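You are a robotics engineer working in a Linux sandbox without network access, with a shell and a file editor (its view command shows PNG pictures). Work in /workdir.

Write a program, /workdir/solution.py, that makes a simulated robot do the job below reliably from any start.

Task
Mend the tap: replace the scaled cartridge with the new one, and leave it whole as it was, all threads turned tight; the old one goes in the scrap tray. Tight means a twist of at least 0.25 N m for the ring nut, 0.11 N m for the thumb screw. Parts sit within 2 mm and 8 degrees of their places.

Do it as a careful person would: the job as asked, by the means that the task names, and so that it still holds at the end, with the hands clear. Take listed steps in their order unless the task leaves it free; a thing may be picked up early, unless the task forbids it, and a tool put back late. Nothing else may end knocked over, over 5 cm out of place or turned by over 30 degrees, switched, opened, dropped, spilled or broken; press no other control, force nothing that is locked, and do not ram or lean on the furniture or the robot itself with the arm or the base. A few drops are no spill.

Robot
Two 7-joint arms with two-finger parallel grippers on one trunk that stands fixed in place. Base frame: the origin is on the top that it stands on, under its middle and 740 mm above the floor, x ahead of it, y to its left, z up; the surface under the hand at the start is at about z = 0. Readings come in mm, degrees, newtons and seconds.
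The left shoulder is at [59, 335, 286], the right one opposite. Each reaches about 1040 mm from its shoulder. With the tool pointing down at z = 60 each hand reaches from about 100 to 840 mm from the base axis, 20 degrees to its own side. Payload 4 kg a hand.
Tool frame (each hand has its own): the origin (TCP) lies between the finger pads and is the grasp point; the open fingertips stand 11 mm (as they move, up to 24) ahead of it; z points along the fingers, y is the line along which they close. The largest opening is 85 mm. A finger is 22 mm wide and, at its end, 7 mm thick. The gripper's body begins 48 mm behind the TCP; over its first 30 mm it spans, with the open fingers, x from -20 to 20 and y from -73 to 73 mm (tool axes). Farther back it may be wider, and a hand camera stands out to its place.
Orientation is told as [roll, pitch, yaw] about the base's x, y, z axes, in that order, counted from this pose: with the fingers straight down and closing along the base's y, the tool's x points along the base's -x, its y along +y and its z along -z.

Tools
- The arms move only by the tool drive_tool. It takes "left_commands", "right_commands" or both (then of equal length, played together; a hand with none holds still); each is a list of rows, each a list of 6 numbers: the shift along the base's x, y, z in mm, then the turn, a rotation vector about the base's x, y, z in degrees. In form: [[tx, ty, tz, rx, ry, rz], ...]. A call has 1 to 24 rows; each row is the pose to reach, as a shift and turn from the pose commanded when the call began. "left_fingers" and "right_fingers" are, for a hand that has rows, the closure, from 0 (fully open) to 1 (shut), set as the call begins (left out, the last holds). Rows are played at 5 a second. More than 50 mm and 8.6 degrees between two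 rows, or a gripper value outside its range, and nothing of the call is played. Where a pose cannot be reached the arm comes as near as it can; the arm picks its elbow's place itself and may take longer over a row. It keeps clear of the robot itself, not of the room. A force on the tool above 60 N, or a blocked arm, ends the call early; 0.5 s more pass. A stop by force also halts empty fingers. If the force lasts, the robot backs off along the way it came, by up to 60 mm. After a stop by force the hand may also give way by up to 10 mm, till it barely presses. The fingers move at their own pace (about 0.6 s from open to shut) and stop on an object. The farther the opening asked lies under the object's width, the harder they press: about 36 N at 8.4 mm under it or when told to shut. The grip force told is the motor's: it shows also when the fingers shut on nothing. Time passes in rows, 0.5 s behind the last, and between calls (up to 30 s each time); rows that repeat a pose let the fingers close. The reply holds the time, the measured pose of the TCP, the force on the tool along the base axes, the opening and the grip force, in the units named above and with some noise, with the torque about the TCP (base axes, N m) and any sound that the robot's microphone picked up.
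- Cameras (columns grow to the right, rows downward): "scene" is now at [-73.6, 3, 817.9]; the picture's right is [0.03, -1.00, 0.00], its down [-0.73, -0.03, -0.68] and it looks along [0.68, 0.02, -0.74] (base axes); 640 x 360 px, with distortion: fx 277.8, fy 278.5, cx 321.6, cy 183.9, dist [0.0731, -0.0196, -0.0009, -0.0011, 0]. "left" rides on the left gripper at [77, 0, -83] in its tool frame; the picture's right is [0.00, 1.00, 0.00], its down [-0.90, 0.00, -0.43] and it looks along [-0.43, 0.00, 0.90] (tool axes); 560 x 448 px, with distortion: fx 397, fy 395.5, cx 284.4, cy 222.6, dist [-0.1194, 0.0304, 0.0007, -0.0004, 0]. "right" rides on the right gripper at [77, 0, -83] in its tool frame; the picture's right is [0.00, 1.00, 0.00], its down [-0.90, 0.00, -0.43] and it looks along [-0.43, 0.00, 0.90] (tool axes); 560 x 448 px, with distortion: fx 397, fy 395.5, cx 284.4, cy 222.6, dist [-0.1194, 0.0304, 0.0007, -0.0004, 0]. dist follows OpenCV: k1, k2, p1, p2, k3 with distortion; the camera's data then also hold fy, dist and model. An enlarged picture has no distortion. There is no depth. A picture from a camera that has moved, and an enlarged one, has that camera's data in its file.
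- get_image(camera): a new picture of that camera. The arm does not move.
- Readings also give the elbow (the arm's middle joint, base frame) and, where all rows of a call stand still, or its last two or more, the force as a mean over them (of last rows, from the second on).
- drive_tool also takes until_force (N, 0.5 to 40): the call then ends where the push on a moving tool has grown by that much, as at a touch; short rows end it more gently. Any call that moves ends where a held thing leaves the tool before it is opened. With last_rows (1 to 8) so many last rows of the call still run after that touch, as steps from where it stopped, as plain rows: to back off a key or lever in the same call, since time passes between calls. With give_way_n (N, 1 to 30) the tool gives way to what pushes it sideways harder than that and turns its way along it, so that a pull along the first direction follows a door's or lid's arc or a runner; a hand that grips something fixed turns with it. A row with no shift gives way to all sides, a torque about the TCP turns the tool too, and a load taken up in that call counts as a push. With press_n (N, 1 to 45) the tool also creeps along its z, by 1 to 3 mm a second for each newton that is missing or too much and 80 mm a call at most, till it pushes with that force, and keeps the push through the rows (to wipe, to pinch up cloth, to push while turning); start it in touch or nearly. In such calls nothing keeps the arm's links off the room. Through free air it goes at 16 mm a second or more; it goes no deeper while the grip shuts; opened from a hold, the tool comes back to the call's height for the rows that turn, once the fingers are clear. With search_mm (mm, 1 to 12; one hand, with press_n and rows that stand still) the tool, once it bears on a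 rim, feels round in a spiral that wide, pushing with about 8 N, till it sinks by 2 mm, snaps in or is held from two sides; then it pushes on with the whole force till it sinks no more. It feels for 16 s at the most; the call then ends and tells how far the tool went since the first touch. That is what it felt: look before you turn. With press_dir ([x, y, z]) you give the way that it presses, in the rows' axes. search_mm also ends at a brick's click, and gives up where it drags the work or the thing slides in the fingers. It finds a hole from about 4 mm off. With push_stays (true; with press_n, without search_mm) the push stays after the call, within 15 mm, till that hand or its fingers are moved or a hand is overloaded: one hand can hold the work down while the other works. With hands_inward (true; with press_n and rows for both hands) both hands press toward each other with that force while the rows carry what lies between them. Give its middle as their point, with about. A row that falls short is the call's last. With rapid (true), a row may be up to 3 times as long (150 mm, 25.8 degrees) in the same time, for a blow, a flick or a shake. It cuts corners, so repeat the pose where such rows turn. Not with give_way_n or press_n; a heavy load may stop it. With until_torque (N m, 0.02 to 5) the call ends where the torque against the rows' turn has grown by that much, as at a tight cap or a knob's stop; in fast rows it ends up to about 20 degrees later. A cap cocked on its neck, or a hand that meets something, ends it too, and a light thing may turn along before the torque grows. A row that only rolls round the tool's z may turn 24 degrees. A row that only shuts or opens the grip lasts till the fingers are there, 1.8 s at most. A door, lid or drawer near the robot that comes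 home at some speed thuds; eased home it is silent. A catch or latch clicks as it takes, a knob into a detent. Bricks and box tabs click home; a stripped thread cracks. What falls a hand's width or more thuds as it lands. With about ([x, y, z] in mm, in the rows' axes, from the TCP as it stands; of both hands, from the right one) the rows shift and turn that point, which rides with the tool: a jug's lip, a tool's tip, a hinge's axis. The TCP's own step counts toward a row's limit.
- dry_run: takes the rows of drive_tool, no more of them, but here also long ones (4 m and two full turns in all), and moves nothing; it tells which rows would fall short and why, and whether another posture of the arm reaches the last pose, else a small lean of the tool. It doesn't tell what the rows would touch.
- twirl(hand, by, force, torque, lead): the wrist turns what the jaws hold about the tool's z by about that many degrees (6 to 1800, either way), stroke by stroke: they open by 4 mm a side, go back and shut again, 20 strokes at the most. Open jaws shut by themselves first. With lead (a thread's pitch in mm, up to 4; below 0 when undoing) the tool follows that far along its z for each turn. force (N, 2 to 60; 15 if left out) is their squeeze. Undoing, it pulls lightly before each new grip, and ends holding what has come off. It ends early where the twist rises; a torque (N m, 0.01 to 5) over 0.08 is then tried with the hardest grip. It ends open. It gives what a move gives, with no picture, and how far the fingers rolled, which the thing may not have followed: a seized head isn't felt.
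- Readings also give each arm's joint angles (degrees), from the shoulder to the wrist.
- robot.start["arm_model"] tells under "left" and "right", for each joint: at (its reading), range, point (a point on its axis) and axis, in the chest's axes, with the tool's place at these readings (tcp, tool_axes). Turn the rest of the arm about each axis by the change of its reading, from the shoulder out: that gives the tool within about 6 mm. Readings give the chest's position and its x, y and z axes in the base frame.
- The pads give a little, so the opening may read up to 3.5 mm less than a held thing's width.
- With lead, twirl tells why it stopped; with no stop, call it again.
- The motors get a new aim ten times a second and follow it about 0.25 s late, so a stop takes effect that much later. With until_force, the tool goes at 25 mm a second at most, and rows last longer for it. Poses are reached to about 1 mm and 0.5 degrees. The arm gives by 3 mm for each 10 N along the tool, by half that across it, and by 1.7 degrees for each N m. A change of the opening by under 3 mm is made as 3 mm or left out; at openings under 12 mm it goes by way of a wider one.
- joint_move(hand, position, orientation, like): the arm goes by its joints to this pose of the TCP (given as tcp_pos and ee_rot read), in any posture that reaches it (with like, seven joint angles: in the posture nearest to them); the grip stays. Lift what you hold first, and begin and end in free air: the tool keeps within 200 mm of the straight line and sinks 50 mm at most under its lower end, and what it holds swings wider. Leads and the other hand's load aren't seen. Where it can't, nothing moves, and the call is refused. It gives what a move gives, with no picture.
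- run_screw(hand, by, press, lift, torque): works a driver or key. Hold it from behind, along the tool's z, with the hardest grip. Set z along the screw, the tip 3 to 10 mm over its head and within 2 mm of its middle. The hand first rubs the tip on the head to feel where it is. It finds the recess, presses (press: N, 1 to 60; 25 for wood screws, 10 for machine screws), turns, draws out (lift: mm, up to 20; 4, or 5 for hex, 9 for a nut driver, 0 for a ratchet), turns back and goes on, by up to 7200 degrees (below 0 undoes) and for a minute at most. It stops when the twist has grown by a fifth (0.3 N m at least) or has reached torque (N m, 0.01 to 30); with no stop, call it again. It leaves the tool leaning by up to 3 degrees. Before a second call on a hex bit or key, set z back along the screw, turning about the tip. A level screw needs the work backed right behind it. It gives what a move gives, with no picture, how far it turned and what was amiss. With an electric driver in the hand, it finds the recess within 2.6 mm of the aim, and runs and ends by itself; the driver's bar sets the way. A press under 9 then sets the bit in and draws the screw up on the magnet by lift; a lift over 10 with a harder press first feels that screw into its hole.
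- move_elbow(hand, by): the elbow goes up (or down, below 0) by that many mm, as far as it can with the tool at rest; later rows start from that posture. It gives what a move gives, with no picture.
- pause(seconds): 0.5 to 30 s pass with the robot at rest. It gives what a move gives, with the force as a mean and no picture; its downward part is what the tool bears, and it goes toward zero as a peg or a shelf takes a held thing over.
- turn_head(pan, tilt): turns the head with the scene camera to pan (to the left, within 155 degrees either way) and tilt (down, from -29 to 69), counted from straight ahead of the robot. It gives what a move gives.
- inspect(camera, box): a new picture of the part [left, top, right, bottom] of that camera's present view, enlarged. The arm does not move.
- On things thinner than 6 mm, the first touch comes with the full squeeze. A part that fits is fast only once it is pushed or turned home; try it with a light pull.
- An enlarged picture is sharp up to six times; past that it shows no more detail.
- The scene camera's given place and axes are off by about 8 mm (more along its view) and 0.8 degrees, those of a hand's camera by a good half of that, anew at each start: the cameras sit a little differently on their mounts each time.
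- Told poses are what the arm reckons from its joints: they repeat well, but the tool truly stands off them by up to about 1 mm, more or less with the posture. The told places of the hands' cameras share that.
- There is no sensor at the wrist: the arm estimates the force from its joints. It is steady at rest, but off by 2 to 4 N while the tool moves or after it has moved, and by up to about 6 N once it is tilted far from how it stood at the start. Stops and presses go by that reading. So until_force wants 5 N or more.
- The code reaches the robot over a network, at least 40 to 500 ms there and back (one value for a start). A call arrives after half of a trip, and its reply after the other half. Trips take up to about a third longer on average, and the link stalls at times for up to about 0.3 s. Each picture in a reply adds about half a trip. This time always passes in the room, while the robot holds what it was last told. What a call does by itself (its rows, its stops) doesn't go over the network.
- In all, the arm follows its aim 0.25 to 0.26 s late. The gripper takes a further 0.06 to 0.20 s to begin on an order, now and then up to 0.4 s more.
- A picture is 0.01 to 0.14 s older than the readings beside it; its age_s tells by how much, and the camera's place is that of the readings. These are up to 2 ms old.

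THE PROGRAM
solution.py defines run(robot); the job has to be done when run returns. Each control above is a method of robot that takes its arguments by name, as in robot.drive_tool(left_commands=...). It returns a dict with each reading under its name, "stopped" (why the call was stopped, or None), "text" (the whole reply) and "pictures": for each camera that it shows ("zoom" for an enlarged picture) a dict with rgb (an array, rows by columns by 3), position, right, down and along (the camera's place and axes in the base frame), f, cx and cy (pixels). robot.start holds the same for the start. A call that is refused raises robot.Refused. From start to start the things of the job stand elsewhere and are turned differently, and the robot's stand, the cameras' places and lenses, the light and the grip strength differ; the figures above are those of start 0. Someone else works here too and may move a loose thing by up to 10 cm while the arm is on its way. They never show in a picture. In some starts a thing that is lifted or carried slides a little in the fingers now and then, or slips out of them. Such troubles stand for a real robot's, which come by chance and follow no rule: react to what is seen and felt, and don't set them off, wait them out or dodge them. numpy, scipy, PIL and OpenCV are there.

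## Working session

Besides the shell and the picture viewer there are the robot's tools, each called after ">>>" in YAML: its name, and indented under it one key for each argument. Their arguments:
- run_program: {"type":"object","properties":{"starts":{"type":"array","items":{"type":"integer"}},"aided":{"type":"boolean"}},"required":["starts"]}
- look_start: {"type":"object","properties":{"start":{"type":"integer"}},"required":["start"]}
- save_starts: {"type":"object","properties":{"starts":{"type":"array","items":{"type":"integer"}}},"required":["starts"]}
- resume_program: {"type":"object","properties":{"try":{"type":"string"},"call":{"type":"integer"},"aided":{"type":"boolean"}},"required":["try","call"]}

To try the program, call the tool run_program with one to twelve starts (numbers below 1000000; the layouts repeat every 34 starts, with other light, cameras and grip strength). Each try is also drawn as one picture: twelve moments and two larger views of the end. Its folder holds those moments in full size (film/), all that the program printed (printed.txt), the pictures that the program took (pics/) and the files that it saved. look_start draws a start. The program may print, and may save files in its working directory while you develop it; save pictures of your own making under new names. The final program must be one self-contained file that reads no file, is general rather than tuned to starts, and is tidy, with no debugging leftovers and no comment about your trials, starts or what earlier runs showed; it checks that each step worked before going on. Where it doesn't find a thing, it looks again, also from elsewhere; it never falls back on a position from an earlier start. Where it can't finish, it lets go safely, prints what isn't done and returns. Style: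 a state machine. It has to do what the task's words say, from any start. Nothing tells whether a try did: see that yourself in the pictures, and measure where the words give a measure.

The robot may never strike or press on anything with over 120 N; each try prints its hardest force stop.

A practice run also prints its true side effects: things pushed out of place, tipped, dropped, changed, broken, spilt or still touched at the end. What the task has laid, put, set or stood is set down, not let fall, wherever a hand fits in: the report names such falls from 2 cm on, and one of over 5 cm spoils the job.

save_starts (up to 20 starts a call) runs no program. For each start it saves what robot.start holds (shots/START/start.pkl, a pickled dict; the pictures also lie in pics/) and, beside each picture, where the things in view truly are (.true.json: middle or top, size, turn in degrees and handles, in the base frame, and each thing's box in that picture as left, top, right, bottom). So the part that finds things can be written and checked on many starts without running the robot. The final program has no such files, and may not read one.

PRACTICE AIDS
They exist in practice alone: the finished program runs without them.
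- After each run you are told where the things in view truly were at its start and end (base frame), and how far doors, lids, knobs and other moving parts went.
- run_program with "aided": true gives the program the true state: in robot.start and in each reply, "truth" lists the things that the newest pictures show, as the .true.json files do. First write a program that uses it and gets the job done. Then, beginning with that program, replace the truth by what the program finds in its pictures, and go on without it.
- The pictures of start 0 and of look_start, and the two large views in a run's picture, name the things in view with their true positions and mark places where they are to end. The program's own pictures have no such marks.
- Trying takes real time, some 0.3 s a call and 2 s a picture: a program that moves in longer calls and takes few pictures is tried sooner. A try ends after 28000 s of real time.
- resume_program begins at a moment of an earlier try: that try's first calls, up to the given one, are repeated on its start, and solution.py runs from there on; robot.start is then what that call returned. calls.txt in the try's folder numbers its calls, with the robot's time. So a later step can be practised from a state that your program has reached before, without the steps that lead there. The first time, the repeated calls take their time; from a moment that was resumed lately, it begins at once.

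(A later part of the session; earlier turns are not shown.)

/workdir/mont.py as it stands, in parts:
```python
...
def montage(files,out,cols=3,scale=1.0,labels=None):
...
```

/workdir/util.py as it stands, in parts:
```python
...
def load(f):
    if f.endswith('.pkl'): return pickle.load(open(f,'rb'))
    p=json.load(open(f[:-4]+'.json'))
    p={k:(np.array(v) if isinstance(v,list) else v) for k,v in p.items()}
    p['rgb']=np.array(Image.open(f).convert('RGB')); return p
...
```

```bash
cd /workdir; cat util.py base.py rect.py mont.py lg.sh tab.py; ls runs/017_start12 | head -80; cat shots/0/pics/000_scene.true.json | head -100
```

```text
import json, numpy as np, cv2, pickle
from PIL import Image
from base import *
def load(f):
    if f.endswith('.pkl'): return pickle.load(open(f,'rb'))
    p=json.load(open(f[:-4]+'.json'))
    p={k:(np.array(v) if isinstance(v,list) else v) for k,v in p.items()}
    p['rgb']=np.array(Image.open(f).convert('RGB')); return p
def ray(p,u):
    K=np.array([[p['f'],0,p['cx']],[0,p.get('fy',p['f']),p['cy']],[0,0,1.]])
    n=cv2.undistortPoints(np.array(u,float).reshape(-1,1,2),K,np.array(p.get('dist',[0]*5),float)).reshape(-1,2)
    d=n[:,:1]*p['right']+n[:,1:]*p['down']+p['along']; d/=np.linalg.norm(d,axis=1,keepdims=True)
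    return d[0] if np.ndim(u)==1 else d
def onz(p,u,z):
    d=ray(p,u); return p['position']+d*((z-p['position'][2])/d[...,2:])
def tri(obs):
    A=np.zeros((3,3));B=np.zeros(3)
    for p,u in obs:
        d=ray(p,u);M=np.eye(3)-np.outer(d,d);A+=M;B+=M@p['position']
    X=np.linalg.solve(A,B); return X,[np.round(proj(p,X)-u,1) for p,u in obs]
import numpy as np, pickle
from scipy.spatial.transform import Rotation as Rot
R0=np.diag([-1.,1,-1])
def rot_of(rpy): return Rot.from_euler('xyz',rpy,degrees=True).as_matrix()@R0
def rpy_of(R): return Rot.from_matrix(R@R0.T).as_euler('xyz',degrees=True)
def down(yaw,pitch=0,roll=0): return rot_of([roll,pitch,yaw])
class Bot:
    def __init__(s,robot):
        s.r=robot; s.last=robot.start; s.n=0
    def call(s,name,**k):
        o=getattr(s.r,name)(**k)
        if 'left_tcp_pos' in o: s.last=o
        return o
    def pos(s,h): return np.array(s.last[h+'_tcp_pos'],float)
    def rot(s,h): return rot_of(s.last[h+'_ee_rot'])
    def show(s,h,tag=''):
        l=s.last
        print(tag,'t',l['clock'],'p',l[h+'_tcp_pos'],'r',l[h+'_ee_rot'],'F',l[h+'_wrist_force'],'T',l[h+'_torque'],'w',l[h+'_grip_width'],'g',l[h+'_grasp_force'],'j',l[h+'_joint angles'],'stop',str(l['stopped'])[:75])
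    def go(s,h,p=None,R=None,step=40,astep=8,fingers=None,**k):
        p0=s.pos(h);Rs=s.rot(h)
        p=p0 if p is None else np.array(p,float); R=Rs if R is None else R
        rv=Rot.from_matrix(R@Rs.T).as_rotvec(degrees=True); d=p-p0
        n=max(1,int(np.ceil(max(np.linalg.norm(d)/step,np.linalg.norm(rv)/astep))))
        done=0
        while done<n:
            m=min(23,n-done)
            rows=[list(map(float,np.r_[d,rv]*(i+1)/n)) for i in range(m)]
            done+=m
            if done==n and not k: rows.append(rows[-1])
            a={h+'_commands':rows}
            if fingers is not None: a[h+'_fingers']=fingers
            o=s.call('drive_tool',**a,**k)
            if o['stopped']: break
        return o
    def grip(s,h,w,n=4):
        return s.call('drive_tool',**{h+'_commands':[[0]*6]*n,h+'_fingers':float(np.clip(1-w/85,0,1))})
    def pic(s,c,name=None):
        o=s.r.get_image(camera=c); p=o['pictures'][c]
        if name: pickle.dump(dict(p,truth=o.get('truth'),read={k:v for k,v in s.last.items() if k not in('pictures','arm_model')}),open(name+'.pkl','wb'))
        return p
    def zoom(s,c,box,name=None):
        o=s.r.inspect(camera=c,box=[int(round(b)) for b in box]); p=o['pictures']['zoom']
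        if name: pickle.dump(dict(p,truth=o.get('truth'),read={k:v for k,v in s.last.items() if k not in('pictures','arm_model')}),open(name+'.pkl','wb'))
        return p
CAM=np.array([77,0,-83.]); ALONG=np.array([-0.4318,0,0.902])
def view(target,dist,R):
    """TCP position so that the hand camera looks at target from dist"""
    return np.array(target,float)-R@ALONG*dist-R@CAM
def truth(o,names=None):
    for t in o.get('truth') or []:
        if names is None or any(n in t['name'] for n in names): print('   ',{k:v for k,v in t.items() if k not in('box','size')})
def proj(p,X):
    d=np.asarray(X,float)-p['position']; x=d@p['right']/(d@p['along']); y=d@p['down']/(d@p['along'])
    if 'dist' in p:
        k=p['dist']; r=x*x+y*y; s=1+k[0]*r+k[1]*r*r; x,y=x*s+2*k[2]*x*y+k[3]*(r+2*x*x),y*s+k[2]*(r+2*y*y)+2*k[3]*x*y
    return np.stack([p['f']*x+p['cx'],p.get('fy',p['f'])*y+p['cy']],-1)
def tail(o):
    print('   >>',' | '.join(l for l in o['text'].split('\n') if not l.startswith(('left_','right_','chest','head','clock','right joints','left joints'))))
def zoom_at(b,c,X,half,name=None):
    p=b.pic(c); u=proj(p,X); H,W=p['rgb'].shape[:2]
    s=half*p['f']/((np.array(X)-p['position'])@p['along'])
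    return b.zoom(c,[max(0,u[0]-s*W/H),max(0,u[1]-s),min(W,u[0]+s*W/H),min(H,u[1]+s)],name)
from util import *
from mont import montage
import sys
def rect(p,z,x0,x1,y0,y1,res):
    xs=np.arange(x1,x0,-res); ys=np.arange(y1,y0,-res)
    X,Y=np.meshgrid(xs,ys,indexing='ij'); P=np.stack([X,Y,np.full_like(X,z,dtype=float)],-1)
    u=proj(p,P).astype(np.float32); ok=((P-p['position'])@p['along'])>0.35*np.linalg.norm(P-p['position'],axis=-1)
    im=cv2.remap(p['rgb'],u[...,0],u[...,1],cv2.INTER_LINEAR); im[~ok]=0
    for k,x in enumerate(xs):
        if x%200==0: im[k,::3]=(255,255,0) if x else (255,0,0)
    for k,y in enumerate(ys):
        if y%200==0: im[::3,k]=(255,255,0) if y else (255,0,0)
    return im
ims=[rect(load(f'shots/{s}/pics/000_scene.png'),0,-200,1300,-1000,1100,4) for s in (8,21,7,33)]
montage(ims,'my/m.png',2,1.3,labels=['8','21','7','33'])
import sys, numpy as np
from PIL import Image, ImageDraw
def montage(files,out,cols=3,scale=1.0,labels=None):
    ims=[f if isinstance(f,Image.Image) else (Image.fromarray(f) if isinstance(f,np.ndarray) else Image.open(f).convert('RGB')) for f in files]
    ims=[i.resize((int(i.width*scale),int(i.height*scale)),Image.LANCZOS) if scale!=1 else i for i in ims]
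    w=max(i.width for i in ims);h=max(i.height for i in ims)
    rows=(len(ims)+cols-1)//cols
    M=Image.new('RGB',(w*cols,h*rows))
    for k,i in enumerate(ims):
        M.paste(i,((k%cols)*w,(k//cols)*h))
        l=labels[k] if labels else (str(files[k])[-28:] if isinstance(files[k],str) else str(k))
        ImageDraw.Draw(M).text(((k%cols)*w+3,(k//cols)*h+3),l,fill=(255,255,0))
    M.save(out)
if __name__=='__main__':
    montage(sys.argv[4:],sys.argv[1],int(sys.argv[2]),float(sys.argv[3]))
sed 's/stopped in row .* hand): the force on the tool changed.*as mu/TOUCH/; s/, / /g' "$1" | cut -c1-${2:-170}
import json,pickle,glob,os
for s in range(34):
    if not os.path.exists(f'shots/{s}'): continue
    T={}
    for f in glob.glob(f'shots/{s}/pics/*.true.json'):
        for t in json.load(open(f))['things']: T[t['name']]=t
    d=pickle.load(open(f'shots/{s}/start.pkl','rb'))
    print(s,' | '.join(f"{n[:9]} {[int(v) for v in t.get('centre',t.get('top'))]} {t['yaw']:.0f}" for n,t in sorted(T.items())))
    print('     ',d['left_tcp_pos'],d['right_tcp_pos'],d['chest position'],d['head pan, tilt'],d['pictures']['left']['f'],d['pictures']['right']['f'],d['pictures']['scene']['f'])
calls.txt
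d001_scene.pkl
d002_cal.pkl
d003_cal.pkl
d004_cal.pkl
d005_cal.pkl
d006_handle_out.pkl
d007_handle_low.pkl
d008_handle_parked.pkl
d009_tap_dome.pkl
d010_dome_out.pkl
d011_dome_low.pkl
d012_dome_parked.pkl
d013_tap_nut.pkl
d014_nut_out.pkl
d015_nut_low.pkl
d016_nut_parked.pkl
d017_tap_old.pkl
d018_old_out.pkl
d019_scene.pkl
d020_tray_low.pkl
d021_tray_done.pkl
d022_tap_bore.pkl
d023_new_look.pkl
d024_new_up.pkl
d025_new_over.pkl
d026_tap_new.pkl
d027_nut_look.pkl
d028_nut_up.pkl
d029_nut_over.pkl
d030_turn.pkl
d031_turn.pkl
d032_turn.pkl
d033_turn.pkl
d034_turn.pkl
d035_turn.pkl
d036_tap_nut.pkl
d037_dome_look.pkl
d038_dome_up.pkl
d039_dome_over.pkl
d040_tap_dome.pkl
d041_handle_look.pkl
d042_handle_up.pkl
d043_handle_over.pkl
d044_turn.pkl
d045_turn.pkl
d046_turn.pkl
d047_turn.pkl
d048_turn.pkl
d049_turn.pkl
d050_tap_end.pkl
film
film.png
pics
printed.txt
solution.py
{"time_s": 0.0, "things": [{"name": "new cartridge", "centre": [532.0, -74.0, 36.0], "size": [30.0, 30.0, 71.0], "yaw": 127.0, "tilt": 0, "foot_top_z": [0.0, 71.0], "box": [345, 199, 354, 215]}, {"name": "mixer handle", "centre": [600.0, -3.0, 162.0], "size": [38.0, 105.0, 26.0], "yaw": 0.0, "tilt": 0, "foot_top_z": [149.0, 175.0], "box": [314, 163, 346, 174]}, {"name": "dome cover", "centre": [600.0, 30.0, 131.0], "size": [51.0, 51.0, 30.0], "yaw": 0.0, "tilt": 0, "foot_top_z": [116.0, 146.0], "box": [313, 169, 327, 182]}, {"name": "thumb screw", "centre": [600.0, 30.0, 169.0], "size": [20.0, 20.0, 24.0], "yaw": 0.0, "tilt": 0, "foot_top_z": [157.0, 181.0], "box": [317, 161, 323, 169]}, {"name": "scrap", "top": [890.0, 0.0, 4.0], "size": [124.0, 94.0], "yaw": 0.0}, {"name": "tap leaflet", "centre": [616.0, 346.0, 133.0], "size": [420.0, 193.0, 265.0], "yaw": 3.0, "tilt": 0, "foot_top_z": [0.0, 265.0], "box":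 [180, 102, 268, 244]}, {"name": "cartridge holder", "centre": [385.0, 0.0, 9.0], "size": [64.0, 64.0, 18.0], "yaw": 0.0, "tilt": 0, "foot_top_z": [0.0, 18.0], "box": [318, 237, 338, 258]}]}
```

View /workdir/start0/pics/000_scene.png

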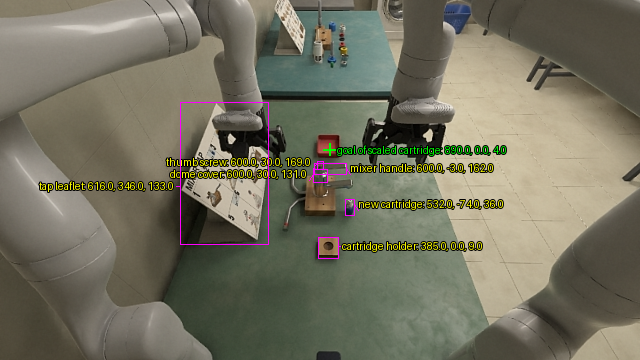

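```bash
cd /workdir; cat > ds.py <<'E'
from util import *
from mont import montage
import glob,sys
def recs(run,pat=''): return [(f,load(f)) for f in sorted(glob.glob(f'runs/{run}/d*{pat}*.pkl'))]
if __name__=='__main__':
    R=recs(sys.argv[1]); a,b=int(sys.argv[2]),int(sys.argv[3]); key=sys.argv[4]
    R=[r for r in R[a:b] if key in r[1]]
    montage([r[key]['rgb'] for f,r in R],'my/m.png',4,float(sys.argv[5]),labels=[f.split('/')[-1] for f,r in R])
E
python3 - <<'E'
from ds import *
for f,r in recs('017_start12'):
    t=r['truth']; print(f[-22:], np.round(r['pos']), {k[:6]:(v['centre'],v['yaw'],v['tilt']) for k,v in t.items() if k in('thumb screw','mixer handle')})
E
python3 ds.py 017_start26 0 20 full 0.8
```

```text
start12/d001_scene.pkl [500.  30. 280.] {'mixer ': ([500.0, -3.0, 162.0], 0.0, 0), 'thumb ': ([500.0, 30.0, 169.0], 0.0, 0)}
7_start12/d002_cal.pkl [500.  29. 280.] {'mixer ': ([500.0, -3.0, 162.0], 0.0, 0), 'thumb ': ([500.0, 30.0, 169.0], 0.0, 0)}
7_start12/d003_cal.pkl [500.  30. 230.] {'mixer ': ([500.0, -3.0, 162.0], 0.0, 0), 'thumb ': ([500.0, 30.0, 169.0], 0.0, 0)}
7_start12/d004_cal.pkl [500.  30. 230.] {'mixer ': ([500.0, -3.0, 162.0], 0.0, 0), 'thumb ': ([500.0, 30.0, 169.0], 0.0, 0)}
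7_start12/d005_cal.pkl [500.  30. 226.] {'mixer ': ([500.0, -3.0, 162.0], 0.0, 0), 'thumb ': ([500.0, 30.0, 169.0], 0.0, 0)}
12/d006_handle_out.pkl [500.  31. 225.] {'mixer ': ([500.0, -3.0, 210.0], 0.0, 4), 'thumb ': ([500.0, 30.0, 219.0], 161.0, 4)}
12/d007_handle_low.pkl [369. -80.  51.] {'mixer ': ([369.0, -114.0, 36.0], 0.0, 4), 'thumb ': ([369.0, -81.0, 45.0], 160.0, 4)}
d008_handle_parked.pkl [370. -80. 140.] {'mixer ': ([370.0, -112.0, 13.0], 0.0, 0), 'thumb ': ([370.0, -79.0, 20.0], 160.0, 0)}
rt12/d009_tap_dome.pkl [500.  30. 224.] {'mixer ': ([370.0, -112.0, 13.0], 0.0, 0), 'thumb ': ([370.0, -79.0, 20.0], 160.0, 0)}
rt12/d010_dome_out.pkl [500.  30. 226.] {'mixer ': ([370.0, -112.0, 13.0], 0.0, 0), 'thumb ': ([370.0, -79.0, 20.0], 160.0, 0)}
rt12/d011_dome_low.pkl [ 610. -100.   51.] {'mixer ': ([370.0, -112.0, 13.0], 0.0, 0), 'thumb ': ([370.0, -79.0, 20.0], 160.0, 0)}
2/d012_dome_parked.pkl [ 610. -100.  140.] {'mixer ': ([370.0, -112.0, 13.0], 0.0, 0), 'thumb ': ([370.0, -79.0, 20.0], 160.0, 0)}
art12/d013_tap_nut.pkl [500.  30. 225.] {'mixer ': ([370.0, -112.0, 13.0], 0.0, 0), 'thumb ': ([370.0, -79.0, 20.0], 160.0, 0)}
art12/d014_nut_out.pkl [500.  30. 225.] {'mixer ': ([370.0, -112.0, 13.0], 0.0, 0), 'thumb ': ([370.0, -79.0, 20.0], 160.0, 0)}
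art12/d015_nut_low.pkl [ 459. -150.   51.] {'mixer ': ([370.0, -112.0, 13.0], 0.0, 0), 'thumb ': ([370.0, -79.0, 20.0], 160.0, 0)}
12/d016_nut_parked.pkl [ 459. -150.  141.] {'mixer ': ([370.0, -112.0, 13.0], 0.0, 0), 'thumb ': ([370.0, -79.0, 20.0], 160.0, 0)}
art12/d017_tap_old.pkl [500.  30. 225.] {'mixer ': ([370.0, -112.0, 13.0], 0.0, 0), 'thumb ': ([370.0, -79.0, 20.0], 160.0, 0)}
art12/d018_old_out.pkl [500.  30. 225.] {'mixer ': ([370.0, -112.0, 13.0], 0.0, 0), 'thumb ': ([370.0, -79.0, 20.0], 160.0, 0)}
start12/d019_scene.pkl [500.  30. 225.] {'mixer ': ([370.0, -112.0, 13.0], 0.0, 0), 'thumb ': ([370.0, -79.0, 20.0], 160.0, 0)}
rt12/d020_tray_low.pkl [790. -10.  84.] {'mixer ': ([370.0, -112.0, 13.0], 0.0, 0), 'thumb ': ([370.0, -79.0, 20.0], 160.0, 0)}
t12/d021_tray_done.pkl [774. -18. 164.] {'mixer ': ([370.0, -112.0, 13.0], 0.0, 0), 'thumb ': ([370.0, -79.0, 20.0], 160.0, 0)}
rt12/d022_tap_bore.pkl [500.  30. 225.] {'mixer ': ([370.0, -112.0, 13.0], 0.0, 0), 'thumb ': ([370.0, -79.0, 20.0], 160.0, 0)}
rt12/d023_new_look.pkl [ 225. -174.  150.] {'mixer ': ([370.0, -112.0, 13.0], 0.0, 0), 'thumb ': ([370.0, -79.0, 20.0], 160.0, 0)}
tart12/d024_new_up.pkl [ 226. -173.  106.] {'mixer ': ([370.0, -112.0, 13.0], 0.0, 0), 'thumb ': ([370.0, -79.0, 20.0], 160.0, 0)}
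rt12/d025_new_over.pkl [500.  30. 224.] {'mixer ': ([370.0, -112.0, 13.0], 0.0, 0), 'thumb ': ([370.0, -79.0, 20.0], 160.0, 0)}
art12/d026_tap_new.pkl [500.  29. 215.] {'mixer ': ([370.0, -112.0, 13.0], 0.0, 0), 'thumb ': ([370.0, -79.0, 20.0], 160.0, 0)}
rt12/d027_nut_look.pkl [ 459. -150.  146.] {'mixer ': ([370.0, -112.0, 13.0], 0.0, 0), 'thumb ': ([370.0, -79.0, 20.0], 160.0, 0)}
tart12/d028_nut_up.pkl [ 457. -148.   65.] {'mixer ': ([370.0, -112.0, 13.0], 0.0, 0), 'thumb ': ([370.0, -79.0, 20.0], 160.0, 0)}
rt12/d029_nut_over.pkl [500.  30. 225.] {'mixer ': ([370.0, -112.0, 13.0], 0.0, 0), 'thumb ': ([370.0, -79.0, 20.0], 160.0, 0)}
_start12/d030_turn.pkl [499.  30. 144.] {'mixer ': ([370.0, -112.0, 13.0], 0.0, 0), 'thumb ': ([370.0, -79.0, 20.0], 160.0, 0)}
_start12/d031_turn.pkl [500.  30. 144.] {'mixer ': ([370.0, -112.0, 13.0], 0.0, 0), 'thumb ': ([370.0, -79.0, 20.0], 160.0, 0)}
_start12/d032_turn.pkl [500.  30. 143.] {'mixer ': ([370.0, -112.0, 13.0], 0.0, 0), 'thumb ': ([370.0, -79.0, 20.0], 160.0, 0)}
_start12/d033_turn.pkl [500.  30. 144.] {'mixer ': ([370.0, -112.0, 13.0], 0.0, 0), 'thumb ': ([370.0, -79.0, 20.0], 160.0, 0)}
_start12/d034_turn.pkl [500.  30. 144.] {'mixer ': ([370.0, -112.0, 13.0], 0.0, 0), 'thumb ': ([370.0, -79.0, 20.0], 160.0, 0)}
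_start12/d035_turn.pkl [500.  30. 143.] {'mixer ': ([370.0, -112.0, 13.0], 0.0, 0), 'thumb ': ([370.0, -79.0, 20.0], 160.0, 0)}
art12/d036_tap_nut.pkl [500.  30. 223.] {'mixer ': ([370.0, -112.0, 13.0], 0.0, 0), 'thumb ': ([370.0, -79.0, 20.0], 160.0, 0)}
t12/d037_dome_look.pkl [ 610. -100.  150.] {'mixer ': ([370.0, -112.0, 13.0], 0.0, 0), 'thumb ': ([370.0, -79.0, 20.0], 160.0, 0)}
art12/d038_dome_up.pkl [ 609. -100.   66.] {'mixer ': ([370.0, -112.0, 13.0], 0.0, 0), 'thumb ': ([370.0, -79.0, 20.0], 160.0, 0)}
t12/d039_dome_over.pkl [501.  30. 225.] {'mixer ': ([370.0, -112.0, 13.0], 0.0, 0), 'thumb ': ([370.0, -79.0, 20.0], 160.0, 0)}
rt12/d040_tap_dome.pkl [500.  30. 220.] {'mixer ': ([370.0, -112.0, 13.0], 0.0, 0), 'thumb ': ([370.0, -79.0, 20.0], 160.0, 0)}
2/d041_handle_look.pkl [369. -80. 147.] {'mixer ': ([370.0, -112.0, 13.0], 0.0, 0), 'thumb ': ([370.0, -79.0, 20.0], 160.0, 0)}
t12/d042_handle_up.pkl [369. -78.  66.] {'mixer ': ([369.0, -112.0, 53.0], 0.0, 0), 'thumb ': ([369.0, -78.0, 60.0], 160.0, 0)}
2/d043_handle_over.pkl [500.  30. 224.] {'mixer ': ([500.0, -3.0, 211.0], 0.0, 0), 'thumb ': ([500.0, 30.0, 218.0], 160.0, 0)}
_start12/d044_turn.pkl [500.  30. 194.] {'mixer ': ([502.0, -4.0, 160.0], 4.0, 4), 'thumb ': ([363.0, -250.0, 12.0], 57.0, 180)}
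_start12/d045_turn.pkl [500.  30. 194.] {'mixer ': ([502.0, -4.0, 160.0], 5.0, 4), 'thumb ': ([363.0, -250.0, 12.0], 57.0, 180)}
_start12/d046_turn.pkl [500.  31. 194.] {'mixer ': ([501.0, -4.0, 160.0], 4.0, 4), 'thumb ': ([363.0, -250.0, 12.0], 57.0, 180)}
_start12/d047_turn.pkl [500.  31. 194.] {'mixer ': ([501.0, -4.0, 160.0], 5.0, 4), 'thumb ': ([363.0, -250.0, 12.0], 57.0, 180)}
_start12/d048_turn.pkl [500.  31. 194.] {'mixer ': ([502.0, -4.0, 160.0], 5.0, 4), 'thumb ': ([363.0, -250.0, 12.0], 57.0, 180)}
_start12/d049_turn.pkl [500.  30. 194.] {'mixer ': ([502.0, -4.0, 160.0], 5.0, 4), 'thumb ': ([363.0, -250.0, 12.0], 57.0, 180)}
art12/d050_tap_end.pkl [500.  29. 259.] {'mixer ': ([502.0, -4.0, 160.0], 5.0, 4), 'thumb ': ([363.0, -250.0, 12.0], 57.0, 180)}
```

View /workdir/my/m.png

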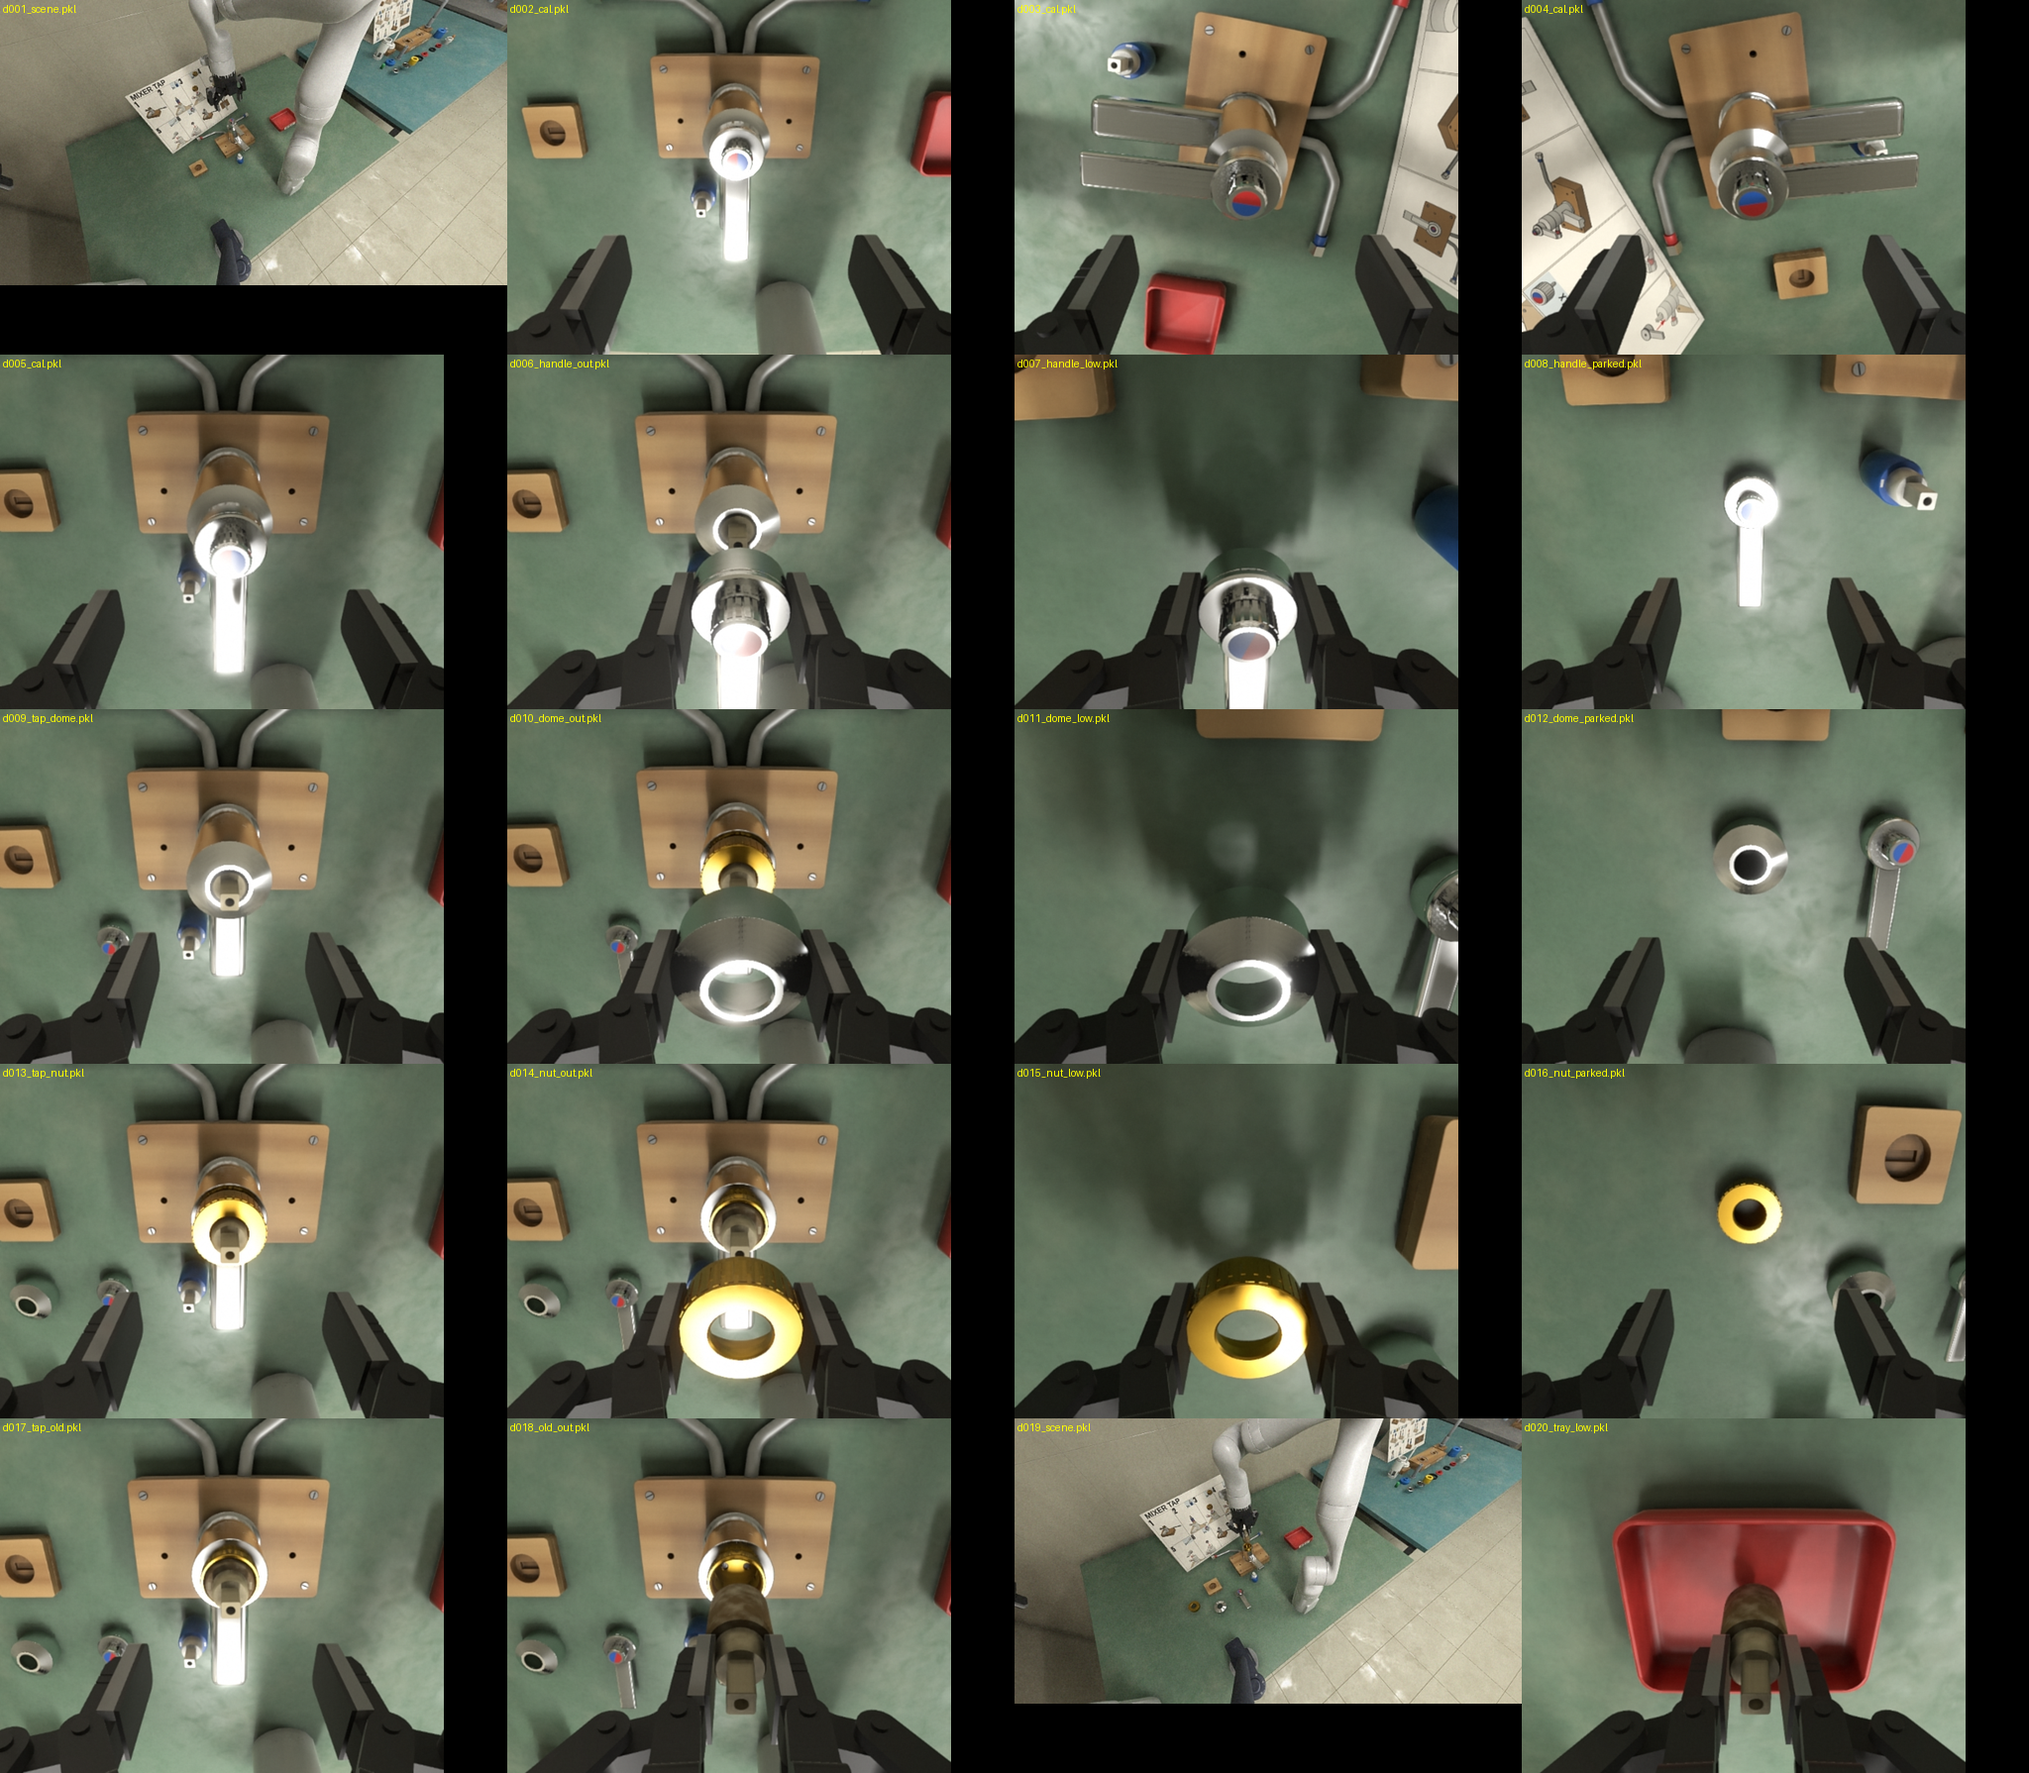

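```bash
cd /workdir; python3 ds.py 017_start26 20 44 full 0.7; cp my/m.png my/m1.png;  python3 ds.py 017_start26 1 44 zoom 0.5; sh lg.sh runs/017_start12/printed.txt | tail -32
```

```text
   look [370. -80.   0.] ([370.0 -112.0 13.0] 0.0 0) 
pick handle  t 481 p [369.5 -79.0 25.5] r [0.0 0.2 -90.0] F [-0.2 0.5 -0.4] w 38.1 g 30.7 j [2 55 -58 114 64 50 -7]   
   held ([369.0 -112.0 53.0] 0.0 0)
   held ([500.0 -3.0 211.0] 0.0 0)
handle touch t 490 p [501.1 29.3 180.0] r [0.1 -0.1 -90.0] F [-0.8 -0.6 -1.4] w 38.1 g 30.5 j [12 56 -65 69 50 83 19] TOUCH  
tighten      t 503 p [499.6 31.1 193.7] r [-0.1 0.2 128.5] F [-0.5 -1.3 -1.3] w 0.0 g 23.3 j [71 56 75 71 -54 89 -56]   
[0.36 -0.07 0.06]
    ([363.0 -250.0 12.0] 57.0 180)
tighten      t 514 p [499.9 30.3 193.6] r [-0.1 -0.1 128.5] F [-0.8 0.2 1.6] w 0.0 g 25.4 j [71 56 76 71 -54 89 -56]   
[0.21 -0.16 -0.06]
tighten      t 525 p [500.0 31.2 193.8] r [-0.3 0.0 128.6] F [-1.2 1.1 -0.5] w 0.0 g 24.8 j [71 56 75 71 -54 89 -56]   
[0.12 -0.1 0.05]
tighten      t 535 p [499.5 30.9 193.7] r [0.0 0.1 128.2] F [-0.3 0.1 -0.3] w 0.0 g 25.2 j [71 56 76 71 -54 89 -57]   
[0.21 -0.18 0.07]
tighten      t 546 p [500.6 28.8 192.9] r [0.0 0.0 128.6] F [-1.2 1.0 1.6] w 0.0 g 20.9 j [70 56 75 71 -54 89 -56]   
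[0.05 -0.2 0.08]
tighten      t 557 p [499.4 30.0 193.6] r [-0.2 -0.1 128.3] F [-1.7 -0.4 -0.3] w 0.0 g 25.6 j [71 56 75 71 -54 89 -56]   
[0.26 -0.27 0.02]
    ([363.0 -250.0 12.0] 57.0 180)
tighten      t 568 p [499.1 31.1 193.6] r [-0.3 -0.2 128.5] F [0.3 -0.5 1.2] w 0.0 g 24.5 j [71 56 76 71 -54 89 -56]   
[0.4 -0.03 0.05]
    ([363.0 -250.0 12.0] 57.0 180)
tighten      t 579 p [500.0 29.2 192.7] r [-0.2 -0.1 128.3] F [-1.0 0.7 0.4] w 0.0 g 24.9 j [71 56 76 71 -54 89 -56]   
[0.19 -0.15 0.01]
    ([363.0 -250.0 12.0] 57.0 180)
tighten      t 590 p [500.0 29.3 192.8] r [0.0 -0.1 128.5] F [-1.6 0.3 0.2] w 0.0 g 24.8 j [70 56 75 71 -54 89 -56]   
[0.2 -0.14 0.05]
    ([363.0 -250.0 12.0] 57.0 180)
twirl        t 602 p [499.5 30.2 193.9] r [-0.2 -0.2 -101.7] F [-1.7 -0.7 -1.2] w 0.0 g 24.8 j [13 54 -63 67 46 83 10] the jaws are shut and hold nothing  0.0
    ([363.0 -250.0 12.0] 57.0 180)
height 181 177.096 168.49599999999998 [-2.4 -1.8 6.7]
   end [([363.0 -250.0 12.0] 57.0 180) ([502.0 -4.0 160.0] 5.0 4) ([500.0 30.0 131.0] 7.0 0)]
```

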